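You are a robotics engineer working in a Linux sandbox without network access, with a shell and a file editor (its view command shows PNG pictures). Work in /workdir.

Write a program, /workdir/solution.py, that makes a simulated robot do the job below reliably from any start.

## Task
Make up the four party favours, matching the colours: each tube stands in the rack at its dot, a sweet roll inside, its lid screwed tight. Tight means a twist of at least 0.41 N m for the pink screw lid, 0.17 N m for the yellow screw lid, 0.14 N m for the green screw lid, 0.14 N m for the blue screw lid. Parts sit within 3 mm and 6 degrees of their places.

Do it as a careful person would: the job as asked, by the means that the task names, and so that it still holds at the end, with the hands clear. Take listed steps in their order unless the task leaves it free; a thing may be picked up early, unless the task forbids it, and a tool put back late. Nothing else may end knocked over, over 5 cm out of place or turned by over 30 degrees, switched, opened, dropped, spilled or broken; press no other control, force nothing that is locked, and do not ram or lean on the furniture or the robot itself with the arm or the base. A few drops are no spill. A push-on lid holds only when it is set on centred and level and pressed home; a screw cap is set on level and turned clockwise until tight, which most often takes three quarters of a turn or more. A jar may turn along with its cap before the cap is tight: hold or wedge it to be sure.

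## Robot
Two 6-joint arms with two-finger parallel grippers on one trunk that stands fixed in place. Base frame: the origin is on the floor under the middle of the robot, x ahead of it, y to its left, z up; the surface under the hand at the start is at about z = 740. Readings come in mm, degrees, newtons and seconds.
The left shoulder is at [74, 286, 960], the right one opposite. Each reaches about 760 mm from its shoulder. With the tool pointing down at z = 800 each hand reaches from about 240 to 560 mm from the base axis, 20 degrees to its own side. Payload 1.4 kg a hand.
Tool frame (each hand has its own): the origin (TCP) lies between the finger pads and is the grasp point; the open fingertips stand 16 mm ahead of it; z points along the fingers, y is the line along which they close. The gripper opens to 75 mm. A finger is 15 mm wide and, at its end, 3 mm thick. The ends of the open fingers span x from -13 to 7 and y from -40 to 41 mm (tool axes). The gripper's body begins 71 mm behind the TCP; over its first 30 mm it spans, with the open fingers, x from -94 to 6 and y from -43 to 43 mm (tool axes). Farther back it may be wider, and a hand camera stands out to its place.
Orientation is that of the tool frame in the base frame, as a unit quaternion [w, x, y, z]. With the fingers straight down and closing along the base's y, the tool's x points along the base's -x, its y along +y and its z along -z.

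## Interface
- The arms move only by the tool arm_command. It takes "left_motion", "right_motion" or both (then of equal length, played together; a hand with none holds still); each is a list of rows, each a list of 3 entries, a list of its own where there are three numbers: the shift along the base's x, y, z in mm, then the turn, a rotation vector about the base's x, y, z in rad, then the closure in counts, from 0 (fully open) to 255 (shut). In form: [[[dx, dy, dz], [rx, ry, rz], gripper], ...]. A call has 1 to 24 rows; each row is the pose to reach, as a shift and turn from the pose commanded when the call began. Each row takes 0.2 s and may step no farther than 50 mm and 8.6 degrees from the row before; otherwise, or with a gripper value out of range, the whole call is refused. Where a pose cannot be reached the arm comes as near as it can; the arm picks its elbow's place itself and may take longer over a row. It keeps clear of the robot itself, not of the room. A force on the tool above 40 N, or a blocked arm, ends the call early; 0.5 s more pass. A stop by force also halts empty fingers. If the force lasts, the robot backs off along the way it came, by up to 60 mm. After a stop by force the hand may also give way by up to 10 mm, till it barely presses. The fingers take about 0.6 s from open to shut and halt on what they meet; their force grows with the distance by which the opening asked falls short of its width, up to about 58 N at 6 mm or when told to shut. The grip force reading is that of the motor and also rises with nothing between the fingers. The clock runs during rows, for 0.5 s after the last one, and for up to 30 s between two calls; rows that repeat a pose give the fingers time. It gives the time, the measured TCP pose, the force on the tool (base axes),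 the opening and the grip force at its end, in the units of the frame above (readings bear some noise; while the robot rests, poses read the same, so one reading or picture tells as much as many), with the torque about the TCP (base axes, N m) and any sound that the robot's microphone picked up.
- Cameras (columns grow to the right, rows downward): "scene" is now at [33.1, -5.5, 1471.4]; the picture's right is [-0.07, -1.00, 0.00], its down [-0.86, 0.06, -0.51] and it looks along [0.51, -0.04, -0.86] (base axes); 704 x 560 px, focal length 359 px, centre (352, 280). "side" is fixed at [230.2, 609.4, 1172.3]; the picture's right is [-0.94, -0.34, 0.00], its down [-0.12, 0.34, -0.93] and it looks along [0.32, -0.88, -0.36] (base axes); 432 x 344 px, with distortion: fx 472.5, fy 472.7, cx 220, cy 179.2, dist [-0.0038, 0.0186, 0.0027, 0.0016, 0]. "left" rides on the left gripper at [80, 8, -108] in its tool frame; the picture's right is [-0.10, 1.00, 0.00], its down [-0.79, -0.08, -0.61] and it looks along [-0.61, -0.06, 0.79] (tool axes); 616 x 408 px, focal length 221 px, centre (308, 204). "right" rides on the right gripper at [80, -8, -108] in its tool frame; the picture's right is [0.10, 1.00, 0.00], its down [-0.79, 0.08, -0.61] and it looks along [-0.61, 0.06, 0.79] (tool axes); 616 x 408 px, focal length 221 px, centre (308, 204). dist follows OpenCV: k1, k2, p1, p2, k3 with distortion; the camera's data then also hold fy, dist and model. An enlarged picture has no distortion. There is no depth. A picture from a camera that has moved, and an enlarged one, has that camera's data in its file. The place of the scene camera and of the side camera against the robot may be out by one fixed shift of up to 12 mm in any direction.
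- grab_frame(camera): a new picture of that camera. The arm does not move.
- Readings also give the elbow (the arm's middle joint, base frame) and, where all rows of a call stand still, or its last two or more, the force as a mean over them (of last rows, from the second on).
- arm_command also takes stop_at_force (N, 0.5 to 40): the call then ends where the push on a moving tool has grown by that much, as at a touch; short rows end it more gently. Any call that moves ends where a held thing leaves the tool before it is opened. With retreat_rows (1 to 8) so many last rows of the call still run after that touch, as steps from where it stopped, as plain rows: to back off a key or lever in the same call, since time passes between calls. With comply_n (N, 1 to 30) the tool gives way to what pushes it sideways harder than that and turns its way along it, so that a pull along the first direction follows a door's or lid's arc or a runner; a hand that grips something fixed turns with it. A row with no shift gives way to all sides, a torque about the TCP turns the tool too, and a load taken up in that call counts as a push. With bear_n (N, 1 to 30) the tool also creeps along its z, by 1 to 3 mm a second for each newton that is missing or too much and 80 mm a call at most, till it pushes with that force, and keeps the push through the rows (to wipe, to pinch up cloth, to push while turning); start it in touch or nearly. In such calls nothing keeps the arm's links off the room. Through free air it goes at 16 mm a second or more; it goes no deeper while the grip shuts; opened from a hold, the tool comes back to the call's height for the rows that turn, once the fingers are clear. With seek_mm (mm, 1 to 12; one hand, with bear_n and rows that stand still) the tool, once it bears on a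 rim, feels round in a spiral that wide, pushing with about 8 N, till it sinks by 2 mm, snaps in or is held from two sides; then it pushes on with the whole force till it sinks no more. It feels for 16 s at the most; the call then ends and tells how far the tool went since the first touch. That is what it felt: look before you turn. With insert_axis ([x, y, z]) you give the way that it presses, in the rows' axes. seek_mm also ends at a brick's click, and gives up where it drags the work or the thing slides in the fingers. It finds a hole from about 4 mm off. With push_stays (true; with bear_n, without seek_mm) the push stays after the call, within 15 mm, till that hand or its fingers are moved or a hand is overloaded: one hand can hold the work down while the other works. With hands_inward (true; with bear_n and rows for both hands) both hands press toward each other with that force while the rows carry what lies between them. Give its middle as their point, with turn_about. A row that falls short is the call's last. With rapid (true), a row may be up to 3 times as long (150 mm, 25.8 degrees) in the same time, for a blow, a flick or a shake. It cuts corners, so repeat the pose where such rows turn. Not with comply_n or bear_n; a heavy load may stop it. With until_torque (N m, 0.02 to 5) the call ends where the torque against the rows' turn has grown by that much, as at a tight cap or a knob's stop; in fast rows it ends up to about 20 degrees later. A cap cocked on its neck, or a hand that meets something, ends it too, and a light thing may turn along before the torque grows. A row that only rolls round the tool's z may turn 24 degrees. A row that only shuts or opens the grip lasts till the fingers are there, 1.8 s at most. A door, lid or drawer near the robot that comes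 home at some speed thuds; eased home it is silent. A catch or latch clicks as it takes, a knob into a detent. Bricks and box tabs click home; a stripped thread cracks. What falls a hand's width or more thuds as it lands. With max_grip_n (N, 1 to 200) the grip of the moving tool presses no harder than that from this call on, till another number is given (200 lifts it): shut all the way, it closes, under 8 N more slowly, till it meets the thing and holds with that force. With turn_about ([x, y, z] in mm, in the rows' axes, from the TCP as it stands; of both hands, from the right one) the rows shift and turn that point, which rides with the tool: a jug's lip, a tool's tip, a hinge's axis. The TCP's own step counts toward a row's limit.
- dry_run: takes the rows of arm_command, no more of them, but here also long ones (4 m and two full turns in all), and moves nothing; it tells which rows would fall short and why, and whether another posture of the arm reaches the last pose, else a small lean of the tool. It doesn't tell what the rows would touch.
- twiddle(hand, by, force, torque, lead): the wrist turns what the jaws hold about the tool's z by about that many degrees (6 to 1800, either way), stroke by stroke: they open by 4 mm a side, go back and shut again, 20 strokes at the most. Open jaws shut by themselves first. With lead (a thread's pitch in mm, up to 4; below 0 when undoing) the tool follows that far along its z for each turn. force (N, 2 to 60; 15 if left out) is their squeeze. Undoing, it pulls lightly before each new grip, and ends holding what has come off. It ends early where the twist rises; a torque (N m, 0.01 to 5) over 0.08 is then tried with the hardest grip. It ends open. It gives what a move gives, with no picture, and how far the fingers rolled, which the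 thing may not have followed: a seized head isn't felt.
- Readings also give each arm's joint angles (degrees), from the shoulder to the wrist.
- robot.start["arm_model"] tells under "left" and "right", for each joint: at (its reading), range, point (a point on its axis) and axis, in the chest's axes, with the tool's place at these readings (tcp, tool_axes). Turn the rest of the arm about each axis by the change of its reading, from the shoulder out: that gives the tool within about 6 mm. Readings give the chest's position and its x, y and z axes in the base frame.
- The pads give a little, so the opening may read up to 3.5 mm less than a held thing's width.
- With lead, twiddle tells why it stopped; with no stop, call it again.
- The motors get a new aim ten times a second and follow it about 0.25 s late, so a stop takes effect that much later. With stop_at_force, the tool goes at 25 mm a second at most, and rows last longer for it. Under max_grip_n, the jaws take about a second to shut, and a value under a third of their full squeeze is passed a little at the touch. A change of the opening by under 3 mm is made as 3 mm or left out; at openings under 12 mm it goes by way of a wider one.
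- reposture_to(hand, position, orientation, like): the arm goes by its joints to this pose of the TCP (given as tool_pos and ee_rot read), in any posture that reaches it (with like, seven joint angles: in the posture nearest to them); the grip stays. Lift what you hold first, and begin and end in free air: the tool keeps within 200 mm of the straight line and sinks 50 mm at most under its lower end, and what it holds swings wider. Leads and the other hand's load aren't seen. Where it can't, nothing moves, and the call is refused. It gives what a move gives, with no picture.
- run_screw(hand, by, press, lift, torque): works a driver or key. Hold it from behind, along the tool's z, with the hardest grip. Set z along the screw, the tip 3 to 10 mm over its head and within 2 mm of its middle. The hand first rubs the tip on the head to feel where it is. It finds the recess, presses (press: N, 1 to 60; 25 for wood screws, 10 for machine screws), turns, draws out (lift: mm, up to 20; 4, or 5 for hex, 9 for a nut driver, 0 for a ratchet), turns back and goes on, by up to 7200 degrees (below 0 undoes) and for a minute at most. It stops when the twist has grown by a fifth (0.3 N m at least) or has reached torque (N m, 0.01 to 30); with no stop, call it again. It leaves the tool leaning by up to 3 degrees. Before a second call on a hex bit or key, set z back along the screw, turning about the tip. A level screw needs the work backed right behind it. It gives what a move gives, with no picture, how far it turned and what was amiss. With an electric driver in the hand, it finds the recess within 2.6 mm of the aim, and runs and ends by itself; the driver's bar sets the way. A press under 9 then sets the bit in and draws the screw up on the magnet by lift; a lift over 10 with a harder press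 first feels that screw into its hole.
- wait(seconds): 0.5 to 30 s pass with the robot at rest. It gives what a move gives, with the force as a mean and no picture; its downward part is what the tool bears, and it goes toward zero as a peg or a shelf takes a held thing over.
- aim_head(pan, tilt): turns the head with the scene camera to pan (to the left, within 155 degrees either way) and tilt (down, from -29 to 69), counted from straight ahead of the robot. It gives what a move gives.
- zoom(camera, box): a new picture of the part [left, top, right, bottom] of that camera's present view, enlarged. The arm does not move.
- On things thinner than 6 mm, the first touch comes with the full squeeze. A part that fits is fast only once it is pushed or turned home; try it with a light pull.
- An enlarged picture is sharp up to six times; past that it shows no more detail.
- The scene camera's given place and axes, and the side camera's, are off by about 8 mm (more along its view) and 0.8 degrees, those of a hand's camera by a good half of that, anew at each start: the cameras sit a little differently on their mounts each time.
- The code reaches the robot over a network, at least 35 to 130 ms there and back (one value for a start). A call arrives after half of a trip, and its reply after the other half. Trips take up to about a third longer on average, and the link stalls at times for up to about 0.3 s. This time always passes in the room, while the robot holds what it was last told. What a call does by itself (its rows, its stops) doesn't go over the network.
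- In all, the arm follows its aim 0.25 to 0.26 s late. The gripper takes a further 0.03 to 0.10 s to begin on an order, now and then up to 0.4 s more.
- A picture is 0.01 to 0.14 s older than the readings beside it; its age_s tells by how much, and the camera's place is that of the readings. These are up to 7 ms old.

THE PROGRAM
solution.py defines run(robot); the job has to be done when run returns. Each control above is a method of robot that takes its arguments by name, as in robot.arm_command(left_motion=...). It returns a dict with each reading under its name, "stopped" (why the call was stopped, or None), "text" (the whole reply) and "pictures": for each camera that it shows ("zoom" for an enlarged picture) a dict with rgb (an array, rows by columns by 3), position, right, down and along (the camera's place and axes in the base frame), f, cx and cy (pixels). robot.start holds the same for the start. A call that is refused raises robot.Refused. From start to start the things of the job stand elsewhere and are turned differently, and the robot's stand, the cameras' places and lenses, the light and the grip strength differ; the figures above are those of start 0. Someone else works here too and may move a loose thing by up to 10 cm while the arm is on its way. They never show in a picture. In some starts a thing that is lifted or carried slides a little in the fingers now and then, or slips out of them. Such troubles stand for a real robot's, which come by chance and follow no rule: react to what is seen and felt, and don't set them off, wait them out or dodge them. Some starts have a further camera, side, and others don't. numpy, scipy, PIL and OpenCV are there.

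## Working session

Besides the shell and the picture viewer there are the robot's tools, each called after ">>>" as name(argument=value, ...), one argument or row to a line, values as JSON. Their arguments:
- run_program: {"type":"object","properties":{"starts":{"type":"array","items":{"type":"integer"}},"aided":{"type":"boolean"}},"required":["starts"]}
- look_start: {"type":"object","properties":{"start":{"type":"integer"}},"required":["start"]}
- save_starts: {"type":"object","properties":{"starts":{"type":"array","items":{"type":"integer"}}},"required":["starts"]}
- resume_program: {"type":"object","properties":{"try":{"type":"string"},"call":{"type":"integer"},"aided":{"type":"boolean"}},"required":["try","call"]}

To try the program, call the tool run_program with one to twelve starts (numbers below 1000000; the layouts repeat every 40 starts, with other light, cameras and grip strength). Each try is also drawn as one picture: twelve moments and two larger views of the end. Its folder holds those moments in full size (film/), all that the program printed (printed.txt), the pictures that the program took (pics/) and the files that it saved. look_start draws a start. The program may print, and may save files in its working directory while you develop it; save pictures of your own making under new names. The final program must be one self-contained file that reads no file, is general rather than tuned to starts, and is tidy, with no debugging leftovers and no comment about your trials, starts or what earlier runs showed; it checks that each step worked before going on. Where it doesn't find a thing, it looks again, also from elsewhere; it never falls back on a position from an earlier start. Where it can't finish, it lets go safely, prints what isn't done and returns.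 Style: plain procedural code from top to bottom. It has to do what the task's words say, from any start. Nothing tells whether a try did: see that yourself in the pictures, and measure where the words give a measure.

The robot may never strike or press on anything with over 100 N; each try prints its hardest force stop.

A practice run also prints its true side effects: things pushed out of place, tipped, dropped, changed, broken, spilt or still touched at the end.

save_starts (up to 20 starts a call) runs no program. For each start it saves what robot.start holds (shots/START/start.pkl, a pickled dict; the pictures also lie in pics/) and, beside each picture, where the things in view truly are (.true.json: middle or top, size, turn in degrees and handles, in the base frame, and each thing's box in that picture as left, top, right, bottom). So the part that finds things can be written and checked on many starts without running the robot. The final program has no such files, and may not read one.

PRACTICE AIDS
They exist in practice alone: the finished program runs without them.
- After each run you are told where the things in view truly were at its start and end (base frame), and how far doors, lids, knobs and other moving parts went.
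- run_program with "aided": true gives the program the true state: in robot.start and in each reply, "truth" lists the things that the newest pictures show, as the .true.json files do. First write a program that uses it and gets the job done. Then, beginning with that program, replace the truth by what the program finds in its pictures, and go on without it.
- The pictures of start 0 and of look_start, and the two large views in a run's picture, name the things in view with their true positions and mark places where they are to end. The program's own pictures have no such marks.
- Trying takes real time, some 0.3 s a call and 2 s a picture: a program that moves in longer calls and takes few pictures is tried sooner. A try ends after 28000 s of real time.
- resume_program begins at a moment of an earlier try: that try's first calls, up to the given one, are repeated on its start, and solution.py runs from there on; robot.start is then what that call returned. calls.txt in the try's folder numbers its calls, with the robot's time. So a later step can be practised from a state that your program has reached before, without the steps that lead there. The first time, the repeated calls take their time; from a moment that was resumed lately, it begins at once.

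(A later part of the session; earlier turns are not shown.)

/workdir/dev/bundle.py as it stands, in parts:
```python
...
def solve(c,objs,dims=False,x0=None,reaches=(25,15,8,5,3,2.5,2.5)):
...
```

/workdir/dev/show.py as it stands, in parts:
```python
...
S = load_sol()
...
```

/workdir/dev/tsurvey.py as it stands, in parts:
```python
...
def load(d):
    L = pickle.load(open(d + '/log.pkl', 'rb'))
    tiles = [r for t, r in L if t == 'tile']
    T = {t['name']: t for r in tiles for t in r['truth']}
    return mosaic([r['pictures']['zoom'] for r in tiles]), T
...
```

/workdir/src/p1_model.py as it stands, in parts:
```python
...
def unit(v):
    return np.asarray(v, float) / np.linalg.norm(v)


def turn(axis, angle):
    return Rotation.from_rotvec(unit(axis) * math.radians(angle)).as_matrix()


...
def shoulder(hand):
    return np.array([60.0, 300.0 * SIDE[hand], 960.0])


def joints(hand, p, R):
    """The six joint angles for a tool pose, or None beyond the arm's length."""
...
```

View /workdir/dev/m.png

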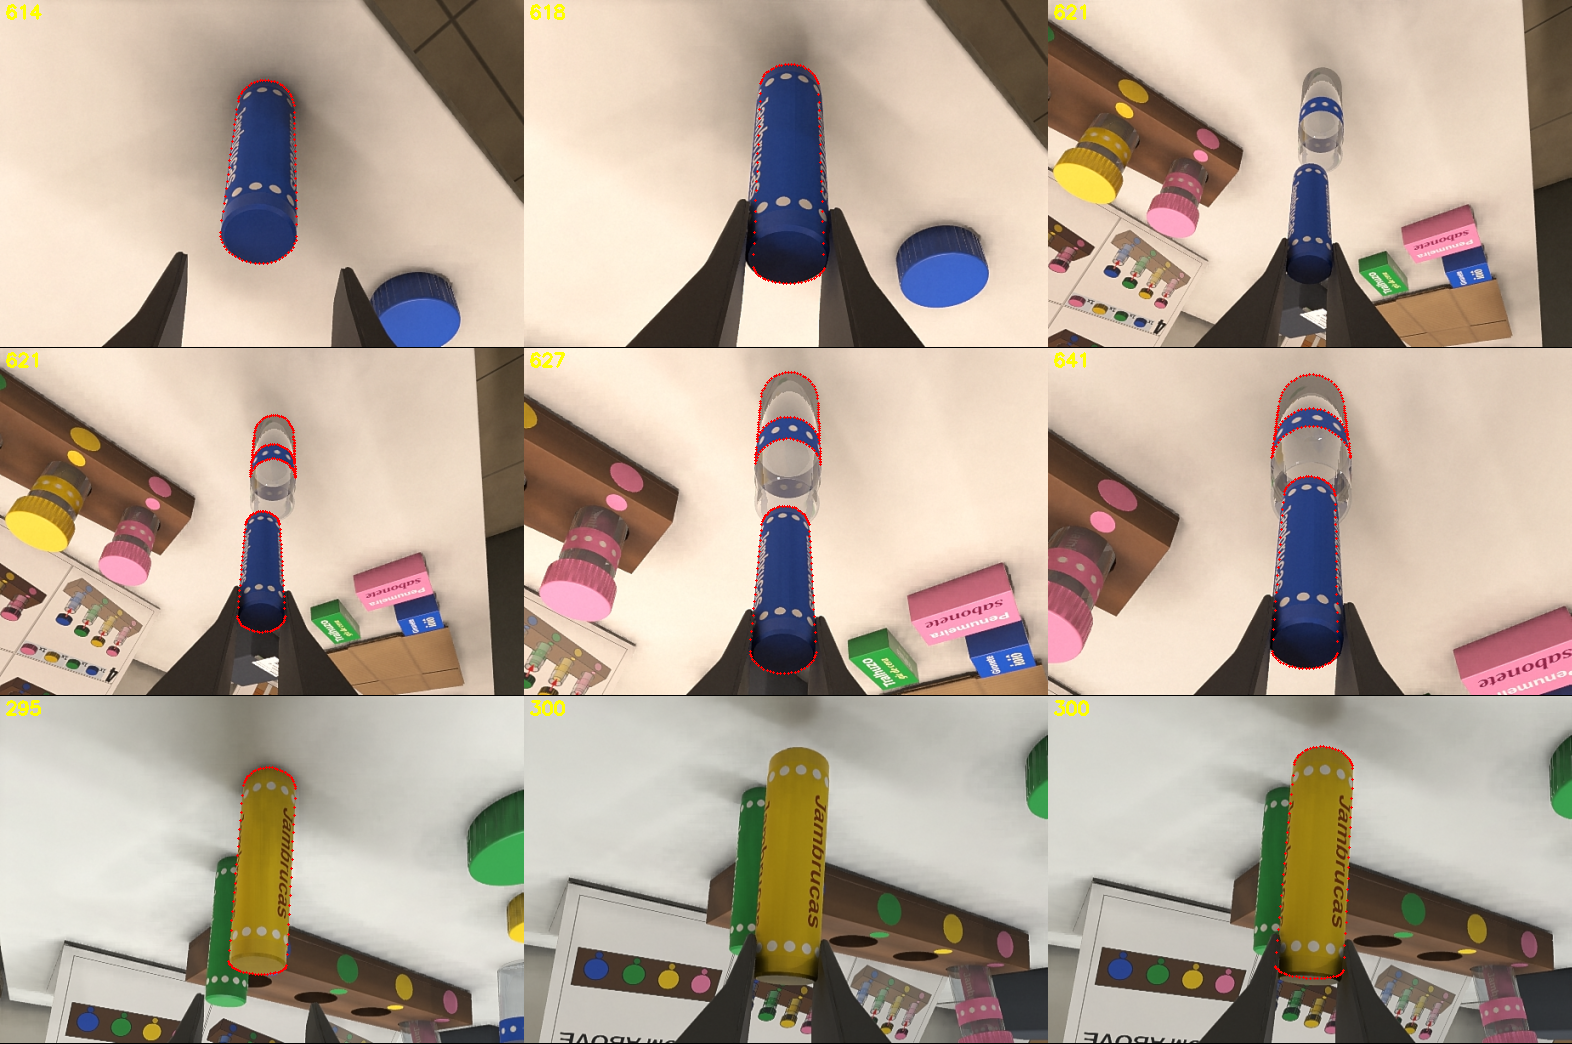

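```bash
cd /workdir/dev; cat > km.py <<'EOF'
import pickle,numpy as np,math
from show import S
from scipy.optimize import minimize
np.set_printoptions(precision=2,suppress=True,linewidth=200)
UP=S.UP
D=pickle.load(open('offs.pkl','rb'))
def twists(hand,p,R):
    q=S.joints(hand,p,R); wrist=p-R@[44,0,166.4]
    out=S.unit((wrist-S.shoulder(hand))*[1,1,0]); across=np.cross(UP,out)
    hinge=S.shoulder(hand)+20*out; elbow=hinge+264*S.turn(across,q[1])@UP
    swing=S.unit(np.cross(across,R[:,2]))
    axes=np.radians([UP,across,across,across,swing,R[:,2]])
    pts=np.array([S.shoulder(hand),hinge,elbow,wrist-74*np.cross(swing,across),wrist,wrist])
    return q,axes,pts,out
def H(d):
    q,axes,pts,out=twists(d['hand'],d['p'],d['R'])
    J=np.vstack([np.cross(axes,d['seen']-pts).T, np.degrees(np.cross(axes,UP)).T[:2]])
    lever=(d['p']-pts)@out/400
    return np.hstack([J,J*(q-[20,35,80,35,90,0])/60,(J*lever)[:,1:4].sum(1,keepdims=True),np.eye(5)[:,:3]])
def y(d): return np.r_[d['true']-d['seen'],-np.degrees(d['axis'][:2])]
sets={k:[(H(d),y(d),d) for d in rows if np.linalg.norm(y(d)[:3])<75 and d['kind']!='lid'] for k,rows in D.items()}
def run(th,show=False):
    s=np.exp(th); pri=np.r_[s[0],s[1],s[1],s[2],s[2],s[2],s[3],s[4],s[4],s[5],s[5],s[5],s[6],[s[7]]*3]; nll=0; E=[]
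    for k,rows in sets.items():
        P=np.diag(pri**2); x=np.zeros(len(pri)); last=np.zeros(5)
        for i,(h,z,d) in enumerate(rows):
            N=np.diag(np.array([s[8]]*3+[s[9]*(2 if d['kind']=='roll' else 1)]*2)**2); C=h@P@h.T+N; r=z-h@x
            nll+=0.5*(r@np.linalg.solve(C,r)+np.linalg.slogdet(C)[1]); K=P@h.T@np.linalg.inv(C); x=x+K@r; P=P-K@h@P
            E.append([i,np.linalg.norm(r[:3]),np.linalg.norm(r[3:]),np.linalg.norm((z-last)[:3]),np.linalg.norm((z-last)[3:]),r@np.linalg.solve(C,r),np.sqrt(np.trace(C[:3,:3]))]); last=z
            if show and k==('41','right'): print(d['call'],d['kind'],z,r,np.sqrt(np.diag(C)))
    if show:
        E=np.array(E)
        for a,b in((0,0),(1,1),(2,3),(4,7),(8,99)):
            e=E[(E[:,0]>=a)&(E[:,0]<=b)]; print(a,b,len(e),'rms',np.sqrt((e[:,1:]**2).mean(0)),'max',e[:,1:].max(0))
    return nll
th=np.log([.5,.5,1.5,1,1,1,.5,2,1.5,.4]); r=minimize(run,th,method='L-BFGS-B',options={'maxiter':25}); print(np.exp(r.x),r.fun); run(r.x,True)
EOF
python3 km.py
```

```text
[0.41 0.1  1.95 0.21 0.42 0.25 0.3  5.62 1.99 0.31] 580.7818436921992
15 roll [ -5.53  -7.62 -16.44   7.04   1.36] [ -5.53  -7.62 -16.44   7.04   1.36] [11.94 10.78  8.43  2.16  2.07]
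26 tube [ -2.08 -30.95 -22.04   4.17   4.84] [-0.1  -5.43 -2.5   0.3   0.74] [4.74 4.1  4.7  0.71 0.73]
291 roll [ -6.04 -12.88 -18.01   6.87   2.77] [ 1.63  0.69 -0.98  1.35  0.45] [2.59 2.52 2.66 0.71 0.68]
304 tube [-14.07 -50.46 -45.82   5.21   7.22] [-14.96 -19.08 -19.47   1.22   2.  ] [2.98 2.7  3.08 0.4  0.43]
503 capped [  3.62 -27.13 -25.11   3.71   5.38] [ 2.52  3.64  4.77 -0.31 -0.42] [2.49 2.52 2.45 0.42 0.45]
571 roll [-10.01 -14.05  -9.65   6.04   1.89] [10.77  4.97  5.79 -0.78 -0.88] [2.49 2.43 2.22 0.66 0.75]
583 tube [-13.59 -48.09 -30.6    5.82   7.1 ] [-3.59 -7.94 -7.72  0.48  1.14] [2.42 2.4  2.3  0.41 0.41]
601 roll [-12.04 -14.22  -8.86   6.47   1.43] [ 8.63  5.03  6.58 -1.01 -1.4 ] [2.32 2.23 2.17 0.66 0.66]
613 tube [-15.5  -49.7  -31.58   5.12   6.58] [-4.57 -8.05 -7.04 -0.44  0.26] [2.23 2.27 2.25 0.35 0.39]
633 roll [ -2.86 -12.35 -20.7    7.74   3.36] [-2.46 -1.59 -1.59  2.48  1.11] [2.27 2.2  2.24 0.65 0.65]
645 tube [  1.72 -32.48 -22.82   3.14   4.72] [ 1.46  0.68  0.43 -0.56 -0.43] [2.17 2.24 2.24 0.35 0.36]
0 0 15 rms [ 7.86  2.58  7.86  2.58  7.36 18.77] max [18.95  7.17 18.95  7.17 26.8  19.56]
1 1 15 rms [4.79 1.36 8.87 2.02 4.72 6.74] max [12.37  4.27 24.24  4.51 14.55  8.26]
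2 3 30 rms [ 7.25  0.94 11.    1.65 22.76  4.7 ] max [ 31.09   2.35  47.44   4.82 106.68   6.16]
4 7 42 rms [ 4.12  0.69 12.16  1.75  9.1   4.13] max [13.2   2.4  40.28  5.71 34.48  5.74]
8 99 33 rms [ 3.4   0.67 12.18  1.81  8.08  3.8 ] max [11.63  2.71 42.28  5.32 29.21  4.49]
```

```bash
cd /workdir; wc -l src/*.py; cat build.sh; cat src/p1_model.py; cat src/p2_vision.py
```

```text
   83 src/dbg.py
  120 src/p1_model.py
  287 src/p2_vision.py
  126 src/p3_map.py
  237 src/p4_plan.py
  229 src/p5_motion.py
  415 src/p6_job.py
 1497 total
#!/bin/bash
# build.sh [dbg]
cd /workdir
cat src/p[1-9]_*.py > solution.py
if [ "$1" = dbg ]; then cat src/dbg.py >> solution.py; [ -n "$2" ] && cat $2 >> solution.py; fi
python3 -m py_compile solution.py && wc -l solution.py
"""Make up four party favours.

Each tube is filled and closed on the table, tightened in the air between the two hands and then
stood in the rack. The scene camera maps the table; the hand cameras guide every grasp and placing.
Lengths are in mm, angles in degrees. A thing is a dict: kind, colour, foot (middle of its
underside) and frame (its axes as columns, z along the thing).
"""
import contextlib
import itertools
import math

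import cv2
import numpy as np
from scipy.optimize import linear_sum_assignment
from scipy.spatial.transform import Rotation

# ---------------------------------------------------------------- the job and its parts

COLOURS = ('pink', 'yellow', 'green', 'blue')
TIGHT = {'pink': 0.41, 'yellow': 0.17, 'green': 0.14, 'blue': 0.14}
# The loose things of one colour at first, once the roll is in, and once the lid is on.
STAGES = (('lid', 'roll', 'tube'), ('lid', 'filled'), ('capped',))
TABLE = 740.0
UP = np.array([0.0, 0.0, 1.0])

# Cylinders: radius, lower end, upper end, and whether the ends are closed.
BAND = (17.2, 46.0, 64.0, False)
LID = (20.3, 0.0, 17.6, True)
ROLL = (10.5, 0.5, 75.0, True)
WALL = (17.0, 3.3, 46.0, False)
TUBE_FLOOR = 4.0
LID_SEAT = 76.0
LID_REST = 80.0
# Radius and height of the whole thing, and the height and force at which it is gripped.
BULK = {'lid': (20.5, 18), 'roll': (10.5, 76), 'tube': (17, 90), 'filled': (17, 90), 'capped': (20.5, 96)}
GRIP = {'lid': (11, 30), 'roll': (69, 15), 'tube': (70, 30), 'filled': (70, 30), 'capped': (87, 40)}
HOLD_HEIGHT = 20.0
RACK_HALF = np.array([135.0, 36.0])
RACK_TOP = 34.0
HOLES = (-99.0, -33.0, 33.0, 99.0)
HOLE_RADIUS = 18.0
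HOLE_FLOOR = 8.0
DOT_OFFSET = -28.0
DOT_RADIUS = 7.0
# Middle and half width of each colour's hue, and its least saturation.
HUES = {'pink': (332, 26, 0.17), 'yellow': (52, 13, 0.42), 'green': (128, 36, 0.17), 'blue': (224, 22, 0.30),
        'brown': (20, 19, 0.25)}

# ---------------------------------------------------------------- geometry of the robot

SIDE = {'left': 1, 'right': -1}
JOINT_LOW = np.array([-148, -88, 2, -88, 2, -118.0])
JOINT_HIGH = np.array([173, 118, 175, 88, 178, 118.0])
# The trunk's front upper edge (x, z), and balls in the tool frame that must stay clear of it.
TRUNK = np.array([142.0, 829.0])
BALLS = np.array([[86, 0, -115, 55], [-44, 0, -166, 100], [-44, 0, -80, 128]])
DOWN = np.diag([-1.0, 1.0, -1.0])
PINCH = np.array([0.0, 0.0, 8.0])


def unit(v):
    return np.asarray(v, float) / np.linalg.norm(v)


def turn(axis, angle):
    return Rotation.from_rotvec(unit(axis) * math.radians(angle)).as_matrix()


def onto(a, b):
    """The least rotation that lays the unit vector a onto b."""
    axis = np.cross(a, b)
    return turn(axis + [1e-12, 0, 0], math.degrees(math.atan2(np.linalg.norm(axis), a @ b)))


def angle_between(a, b):
    return math.degrees(math.atan2(np.linalg.norm(np.cross(a, b)), a @ b))


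def heading(v):
    return math.degrees(math.atan2(v[1], v[0]))


def attitude(yaw, tilt):
    """Tool axes with the fingers leaning from straight down by tilt, towards yaw."""
    return turn(UP, yaw) @ turn([0, 1, 0], -tilt) @ DOWN


def shoulder(hand):
    return np.array([60.0, 300.0 * SIDE[hand], 960.0])


def joints(hand, p, R):
    """The six joint angles for a tool pose, or None beyond the arm's length."""
    wrist = p - R @ [44, 0, 166.4] - shoulder(hand)
    azimuth = math.atan2(wrist[1], wrist[0])
    c, s = math.cos(azimuth), math.sin(azimuth)
    M = np.array([[c, s, 0], [-s, c, 0], [0, 0, 1]]) @ R
    pitch = math.atan2(-M[2, 2], M[0, 2])
    swing = math.asin(min(max(M[1, 2], -1), 1))
    roll = math.atan2(M[1, 0], M[1, 1])
    out = math.hypot(wrist[0], wrist[1]) - 20 - 74 * math.cos(pitch)
    high = wrist[2] + 74 * math.sin(pitch)
    span, upper, fore = math.hypot(out, high), 264.0, math.hypot(245, 60)
    if not 100 < span < upper + fore:
        return None
    lift = math.pi / 2 - math.atan2(high, out) - math.acos((upper ** 2 + span ** 2 - fore ** 2) / (2 * upper * span))
    elbow = math.pi - math.acos((upper ** 2 + fore ** 2 - span ** 2) / (2 * upper * fore)) + math.atan2(60, 245)
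    side = SIDE[hand]
    return np.degrees([-side * azimuth, lift, elbow, pitch - lift - elbow + math.pi / 2,
                       math.pi / 2 + side * swing, -side * roll])


def reachable(hand, p, R, spare=0.0):
    """Whether the arm reaches the pose with spare mm of reach, and as much of its joints, left over."""
    outward = unit((p - shoulder(hand)) * [1, 1, 0])
    for q in (joints(hand, p, R), joints(hand, p + spare * outward, R)):
        if q is None or (q < JOINT_LOW + spare / 6).any() or (q > JOINT_HIGH - spare / 6).any():
            return False
    beyond = np.maximum((p + BALLS[:, :3] @ R.T)[:, ::2] - TRUNK, 0)
    return (np.hypot(*beyond.T) > BALLS[:, 3] + spare / 2).all()


# ---------------------------------------------------------------- finding things in a picture

def thing_at(kind, colour, foot, frame=np.eye(3)):
    return {'kind': kind, 'colour': colour, 'foot': np.asarray(foot, float), 'frame': frame, 'lid': LID_SEAT}


def upright(thing):
    return thing['frame'][2, 2] > 0.8


def lying(kind, colour, yaw, place=np.zeros(2)):
    """A thing on its side with its middle over a place, pointing towards yaw."""
    frame = turn(UP, yaw) @ turn([0, 1, 0], 87.5 if kind == 'capped' else 90)
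    radius, height = BULK[kind]
    return thing_at(kind, colour, [*place[:2], TABLE + radius - 1.5 * (kind == 'capped')] - frame[:, 2] * height / 2, frame)


def point_on(thing, height):
    return thing['foot'] + height * thing['frame'][:, 2]


def cylinders(thing):
    """The coloured cylinders of a thing; the first gives its place."""
    inside = (ROLL[0], ROLL[1] + TUBE_FLOOR, ROLL[2] + TUBE_FLOOR, True)
    lid = (LID[0], thing['lid'], thing['lid'] + LID[2], True)
    return {'lid': [LID], 'roll': [ROLL], 'tube': [BAND], 'filled': [BAND, inside],
            'capped': [BAND, lid, inside]}[thing['kind']]


def middle(thing):
    return point_on(thing, RACK_TOP if thing['kind'] == 'rack' else sum(cylinders(thing)[0][1:3]) / 2)


def body_points(thing):
    """Points on the outside of a thing."""
    radius, height = BULK[thing['kind']]
    ring = [(radius * math.cos(a), radius * math.sin(a)) for a in np.arange(10) * math.pi / 5]
    return thing['foot'] + np.array([(x, y, z) for x, y in ring for z in np.linspace(0, height, 4)]) @ thing['frame'].T


def end_for_end(thing):
    """A lying thing turned round about its coloured middle."""
    spin = turn(UP, 180)
    return {**thing, 'foot': middle(thing) + spin @ (thing['foot'] - middle(thing)), 'frame': spin @ thing['frame']}


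def project(cam, points):
    d = np.asarray(points, float) - cam['position']
    depth = np.maximum(d @ cam['along'], 1.0)
    return np.stack([cam['f'] * (d @ cam['right']) / depth + cam['cx'] - 0.5,
                     cam['f'] * (d @ cam['down']) / depth + cam['cy'] - 0.5], -1)


def ray(cam, pixel):
    return (cam['along'] + cam['right'] * (pixel[0] + 0.5 - cam['cx']) / cam['f']
            + cam['down'] * (pixel[1] + 0.5 - cam['cy']) / cam['f'])


def on_level(cam, direction, z):
    return cam['position'] + direction * (z - cam['position'][2]) / direction[2]


def pixels_per_mm(cam, point):
    return cam['f'] / max((point - cam['position']) @ cam['along'], 30.0)


def develop(cam):
    """The picture with its white set right, and how strongly each pixel shows each colour."""
    rgb = cam['rgb'].astype(np.float32)
    low, high = rgb.min(2), rgb.max(2)
    pale = high - low <= max(0.25, np.percentile((high - low) / (high + 1), 10)) * high
    pale &= low >= np.percentile(low[pale], 70)
    image = cv2.GaussianBlur(rgb * (200 / np.maximum(np.median(rgb[pale], 0), 1)), (0, 0), 0.8)
    h, s, v = cv2.split(cv2.cvtColor(image / 200, cv2.COLOR_RGB2HSV))
    cam = {**cam, 'image': image, 'saturation': s, 'value': v, 'shown': np.ones_like(v)}
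    for colour, (hue, span, least) in HUES.items():
        cam[colour] = (np.clip((span - np.abs((h - hue + 180) % 360 - 180)) / 4, 0, 1)
                       * np.clip((s - least) / 0.1 + 0.5, 0, 1) * np.clip((v - 0.12) / 0.08, 0, 1))
    cam['brown'] *= np.clip((0.72 - v) / 0.1, 0, 1)
    return cam


def sample(image, pixels):
    pixels = np.asarray(pixels, np.float32)
    return cv2.remap(image, pixels[..., 0], pixels[..., 1], cv2.INTER_LINEAR, borderMode=cv2.BORDER_REPLICATE)


def cylinder_edges(eye, foot, axis, cylinder, n=28):
    """Points on a cylinder's visible edges, with each edge's direction and outward side."""
    radius, low, high, closed = cylinder
    height = (eye - foot) @ axis
    towards = unit(eye - foot - height * axis + 1e-6)
    limit = math.acos(min(radius / max((eye - foot) @ towards, 1e-6), 1.0))
    rows = []
    for level, sign in ((low, -1), (high, 1)):
        if closed and (height - level) * sign > 0:
            rows += [(a, level, 0, 0) for a in np.linspace(limit, 2 * math.pi - limit, n + 2)[1:-1]]
        else:
            rows += [(a, level, sign, 0) for a in np.linspace(-limit, limit, n + 2)[1:-1]]
    for side in (-1, 1):
        levels = np.linspace(low, high, 2 + (n // 4 if high - low < 30 else n * 2 // 3))[1:-1]
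        rows += [(side * limit, level, 0, 1) for level in levels]
    angle, level, sign, straight = np.array(rows).T[:, :, None]
    radial = np.cos(angle) * towards + np.sin(angle) * np.cross(axis, towards)
    return (foot + radius * radial + level * axis, np.where(straight, axis, np.cross(axis, radial)),
            np.where(sign, sign * axis, radial))


def rack_circles(rack):
    """Points round the rack's holes and dots, with the outward direction at each."""
    circles = []
    for x, (y, radius, n) in itertools.product(HOLES, ((0, HOLE_RADIUS, 40), (DOT_OFFSET, DOT_RADIUS, 16))):
        angle = np.arange(n) * 2 * math.pi / n
        radial = np.stack([np.cos(angle), np.sin(angle), np.zeros(n)], 1) @ rack['frame'].T
        circles.append((rack['foot'] + rack['frame'] @ [x, y, RACK_TOP] + radius * radial, radial))
    return circles


def rack_edges(eye, rack, fine):
    """The same for the rack; a fine fit leaves out its foot, which lies in shadow."""
    eye = (eye - rack['foot']) @ rack['frame']
    rows = []
    for k, sign in itertools.product((0, 1), (-1, 1)):
        out, along = sign * np.eye(3)[k], np.eye(3)[1 - k]
        facing = eye @ out > RACK_HALF[k]
        if not (fine and facing):
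            for t in np.arange(3 - RACK_HALF[1 - k], RACK_HALF[1 - k], 6):
                rows.append((out * RACK_HALF[k] + t * along + (not facing) * RACK_TOP * UP, along, -UP if facing else out))
    points, along, out = np.array(rows).transpose(1, 0, 2) @ rack['frame'].T
    return [(points + rack['foot'], along, out)] + [
        (rim, np.cross(rack['frame'][:, 2], radial), -radial) for rim, radial in rack_circles(rack)]


def thing_edges(eye, thing, fine):
    """All edges of a thing, and which of them bound its colour; the clear wall serves a fine fit only."""
    if thing['kind'] == 'rack':
        edges = rack_edges(eye, thing, fine)
    else:
        parts = cylinders(thing)[:2 if thing['kind'] == 'capped' else 1]
        edges = [cylinder_edges(eye, thing['foot'], thing['frame'][:, 2], part) for part in parts]
    coloured = sum(len(edge[0]) for edge in edges)
    if fine and thing['kind'] in ('tube', 'filled', 'capped'):
        wall = cylinder_edges(eye, thing['foot'], thing['frame'][:, 2], WALL)
        edges.append([column[wall[2] @ thing['frame'][:, 2] < 0.5] for column in wall])
    points, along, out = (np.vstack(column) for column in zip(*edges))
    return points, along, out, np.arange(len(points)) < coloured


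def hull(cam, points):
    return cv2.convexHull(project(cam, points).astype(np.float32))[:, 0]


def silhouette(cam, thing):
    """Polygons that cover the thing's coloured parts in the picture."""
    if thing['kind'] == 'rack':
        corners = np.array(list(itertools.product((-1, 1), (-1, 1), (0, 1)))) * [*RACK_HALF, RACK_TOP]
        return [hull(cam, thing['foot'] + corners @ thing['frame'].T)]
    polygons = []
    for part in cylinders(thing):
        points = cylinder_edges(cam['position'], thing['foot'], thing['frame'][:, 2], part, 12)[0]
        polygons.append(hull(cam, points) if part[3] else project(cam, np.vstack([points[:12], points[23:11:-1]])))
    return polygons


def paint(shape, polygons):
    canvas = np.zeros(shape, np.uint8)
    for polygon in polygons:
        cv2.fillPoly(canvas, [np.round(polygon * 8).astype(np.int32)], 1, shift=3)
    return canvas


def hide(cam, *bodies):
    """The picture with what lies behind these sets of points marked as not shown."""
    return {**cam, 'shown': cam['shown'] * (1 - paint(cam['shown'].shape, [hull(cam, points) for points in bodies]))}


def spot(cam, thing, within):
    """Slide the thing's silhouette over its colour; returns the thing where it matches best, and the match.

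    That is done in a view that faces the thing squarely, or the rack's top."""
    flat, sight = thing['kind'] == 'rack', middle(thing) - cam['position']
    along = -thing['frame'][:, 2] if flat else unit(sight)
    right = unit(cam['right'] - (cam['right'] @ along) * along)
    scale = 0.5 if flat else 1.0
    view = {'position': cam['position'], 'along': along, 'right': right, 'down': np.cross(along, right),
            'f': scale * sight @ along, 'cx': 0.5, 'cy': 0.5}
    polygons = silhouette(view, thing)
    rim, far = int(4 * scale), int(within * scale) + 1
    corner = np.floor(np.vstack(polygons).min(0)) - rim - 1
    w, h = np.minimum(np.vstack(polygons).max(0) - corner + rim + 2, 500).astype(int)
    inside = paint((h, w), [polygon - corner for polygon in polygons])
    if 'dots' in thing:
        inside &= 1 - paint((h, w), [project(view, points) - corner for points, _ in rack_circles(thing)])
    ring = cv2.dilate(inside, np.ones((2 * rim + 1, 2 * rim + 1), np.uint8)) - inside
    grid = np.stack(np.meshgrid(np.arange(-far, w + far), np.arange(-far, h + far)), -1) + corner
    pixels = project(cam, cam['position'] + view['f'] * along + grid @ [right, view['down']]).astype(np.float32)
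    shown, coloured = (cv2.remap(layer, pixels, None, cv2.INTER_LINEAR) for layer in (cam['shown'], cam[thing['colour']]))
    shares = []
    for area in (inside.astype(np.float32), ring.astype(np.float32)):
        in_view = cv2.matchTemplate(shown, area, cv2.TM_CCORR)
        least = max(0.6 * in_view[far, far], 0.08 * area.sum() + 1)
        shares.append(cv2.matchTemplate(coloured * shown, area, cv2.TM_CCORR) / np.maximum(in_view, least))
    _, match, _, at = cv2.minMaxLoc(shares[0] - shares[1])
    return {**thing, 'foot': thing['foot'] + (np.array(at) - far) @ [right, view['down']] / scale}, match


def edge_offsets(image, pixels, normals, reach):
    """How far along each normal the strongest edge lies, and its strength; of a mask, only where it ends."""
    t = np.arange(-reach - 1, reach + 1.01, 0.5)
    profile = sample(image, pixels[:, None] + t[None, :, None] * normals[:, None])
    fall = profile[:, :-2] - profile[:, 2:]
    slope = np.linalg.norm(fall, axis=2) / 40 if image.ndim == 3 else np.maximum(fall, 0) * 3
    t = t[1:-1]
    k = np.clip((slope * np.exp(-0.5 * (t / reach) ** 2)).argmax(1), 1, len(t) - 2)
    before, peak, after = (slope[np.arange(len(k)), k + j] for j in (-1, 0, 1))
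    offset = t[k] + 0.5 * np.clip(0.5 * (before - after) / np.minimum(before - 2 * peak + after, -1e-6), -1, 1)
    return offset, np.where(np.abs(offset) < reach - 0.3, np.minimum(peak, 1), 0)


def fit_edges(cam, mask, model, prior, reaches):
    """Parameters that lay a model's edges on the picture's, and the share of edges then found.

    The model gives a view and edges for its parameters; it is led in on the mask, then set on the picture."""
    x = np.zeros(len(prior))
    size = np.array(mask.shape[::-1])
    for reach, fine in [(r, False) for r in reaches] + [(r, True) for r in (4, 3, 2.5, 2, 2)]:
        view, points, along, out, coloured = model(x, fine)
        pixels = project(view, points)
        normals = (project(view, points + 0.1 * along) - pixels)[:, ::-1] * [1, -1]
        normals /= np.linalg.norm(normals, axis=1, keepdims=True) + 1e-9
        normals *= np.where(((project(view, points + 0.1 * out) - pixels) * normals).sum(1) < 0, -1, 1)[:, None]
        offset, weight = edge_offsets(cam['image'] if fine else mask, pixels, normals, reach)
        in_view = ((pixels > 2) & (pixels < size - 3)).all(1) & (sample(cam['shown'], [pixels + 2 * normals])[0] > 0.5)
        weight = weight * in_view * (sample(mask, [pixels - 2.5 * normals])[0] > 0.4 * coloured - 0.01 if fine else 1)
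        J = np.zeros((len(pixels), len(x)))
        for j, nudge in enumerate(1e-3 * np.eye(len(x))):
            moved = project(*model(x + nudge, fine)[:2])
            if len(moved) == len(pixels):
                J[:, j] = ((moved - pixels) * normals).sum(1) / 1e-3
        step = np.zeros(len(x))
        for share in (0.6, 0.3, 0.15):
            w = weight ** 2 / (max(reach * share, 0.35) ** 2 + (offset - J @ step) ** 2)
            step = np.linalg.solve(J.T @ (w[:, None] * J) + np.diag(prior ** -2.0), J.T @ (w * offset) - x / prior ** 2)
        x = x + step
    found = (weight > 0.15) & (np.abs(offset - J @ step) < 0.9)
    shares = [(found & edges).sum() / max((in_view & edges).sum(), 40) for edges in (coloured, ~coloured)]
    return x, shares[0] * (1 + 0.4 * shares[1])


def fit(cam, thing, lean=4.0, level=False):
    """The thing set exactly on its edges, and the fit's quality; with level, it keeps its height."""
    pivot = middle(thing)

    def moved(x):
        spin = Rotation.from_rotvec(thing['frame'] @ np.radians(x[3:6])).as_matrix()
        return {**thing, 'foot': pivot + x[:3] + spin @ (thing['foot'] - pivot), 'frame': spin @ thing['frame'],
                'lid': thing['lid'] + x[6]}

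    prior = np.array([20, 20, 0.01 if level else 20, *np.where(np.abs(thing['frame'][2]) > 0.9, 6.0, lean), 4.0])
    reach = max(4.0, (6 if thing['kind'] == 'rack' else 3) * pixels_per_mm(cam, pivot))
    x, quality = fit_edges(cam, cam[thing['colour']], lambda x, fine: (cam, *thing_edges(cam['position'], moved(x), fine)),
                           prior, (reach, reach, reach * 0.6 + 1, 4))
    return moved(x), quality


def mounted(hand, p, R, mount):
    """Place and axes of a hand's camera, given how it sits off its nominal place."""
    side = SIDE[hand]
    axes = np.array([[-0.0973 * side, 0.9953, 0], [-0.7870, -0.0770 * side, -0.6121], [-0.6092, -0.0594 * side, 0.7908]])
    right, down, along = axes @ (R @ Rotation.from_rotvec(np.radians(mount[3:])).as_matrix()).T
    return {'position': p + R @ ([80, 7.75 * side, -108] + mount[:3]), 'right': right, 'down': down, 'along': along}


def fit_mount(hand, cam, gap):
    """How a hand's camera sits on its mount, from the edges of the open fingers, and the fit's quality."""
    lines = [([8, 0, 14.2], [-6.5, 0, 14.9], 5, -1), ([-6.5, 0, 14.9], [-33, 0, -22], 14, -1),
             ([7, 1.4, 16], [7, 6.4, -11], 12, 1), ([7, 6.5, -13], [7, 12, -26], 6, 1)]
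    rows = []
    for side, (start, end, n, outer) in itertools.product((-1, 1), lines):
        start, end = (np.array([start, end]) + [0, gap / 2, 0]) * [1, side, 1]
        rows += [(start + t * (end - start), unit(end - start), [0, side * outer, 0]) for t in np.linspace(0, 1, n + 2)[1:-1]]
    edges = (*np.array(rows).transpose(1, 0, 2), np.ones(len(rows), bool))
    dark = np.clip((0.4 - cam['value']) / 0.12, 0, 1)
    return fit_edges(cam, dark, lambda x, fine: ({**cam, **mounted(hand, np.zeros(3), np.eye(3), x)}, *edges),
                     np.array([5, 5, 6, 0.1, 0.1, 0.1]), (50, 50, 30, 20, 10, 5))
```

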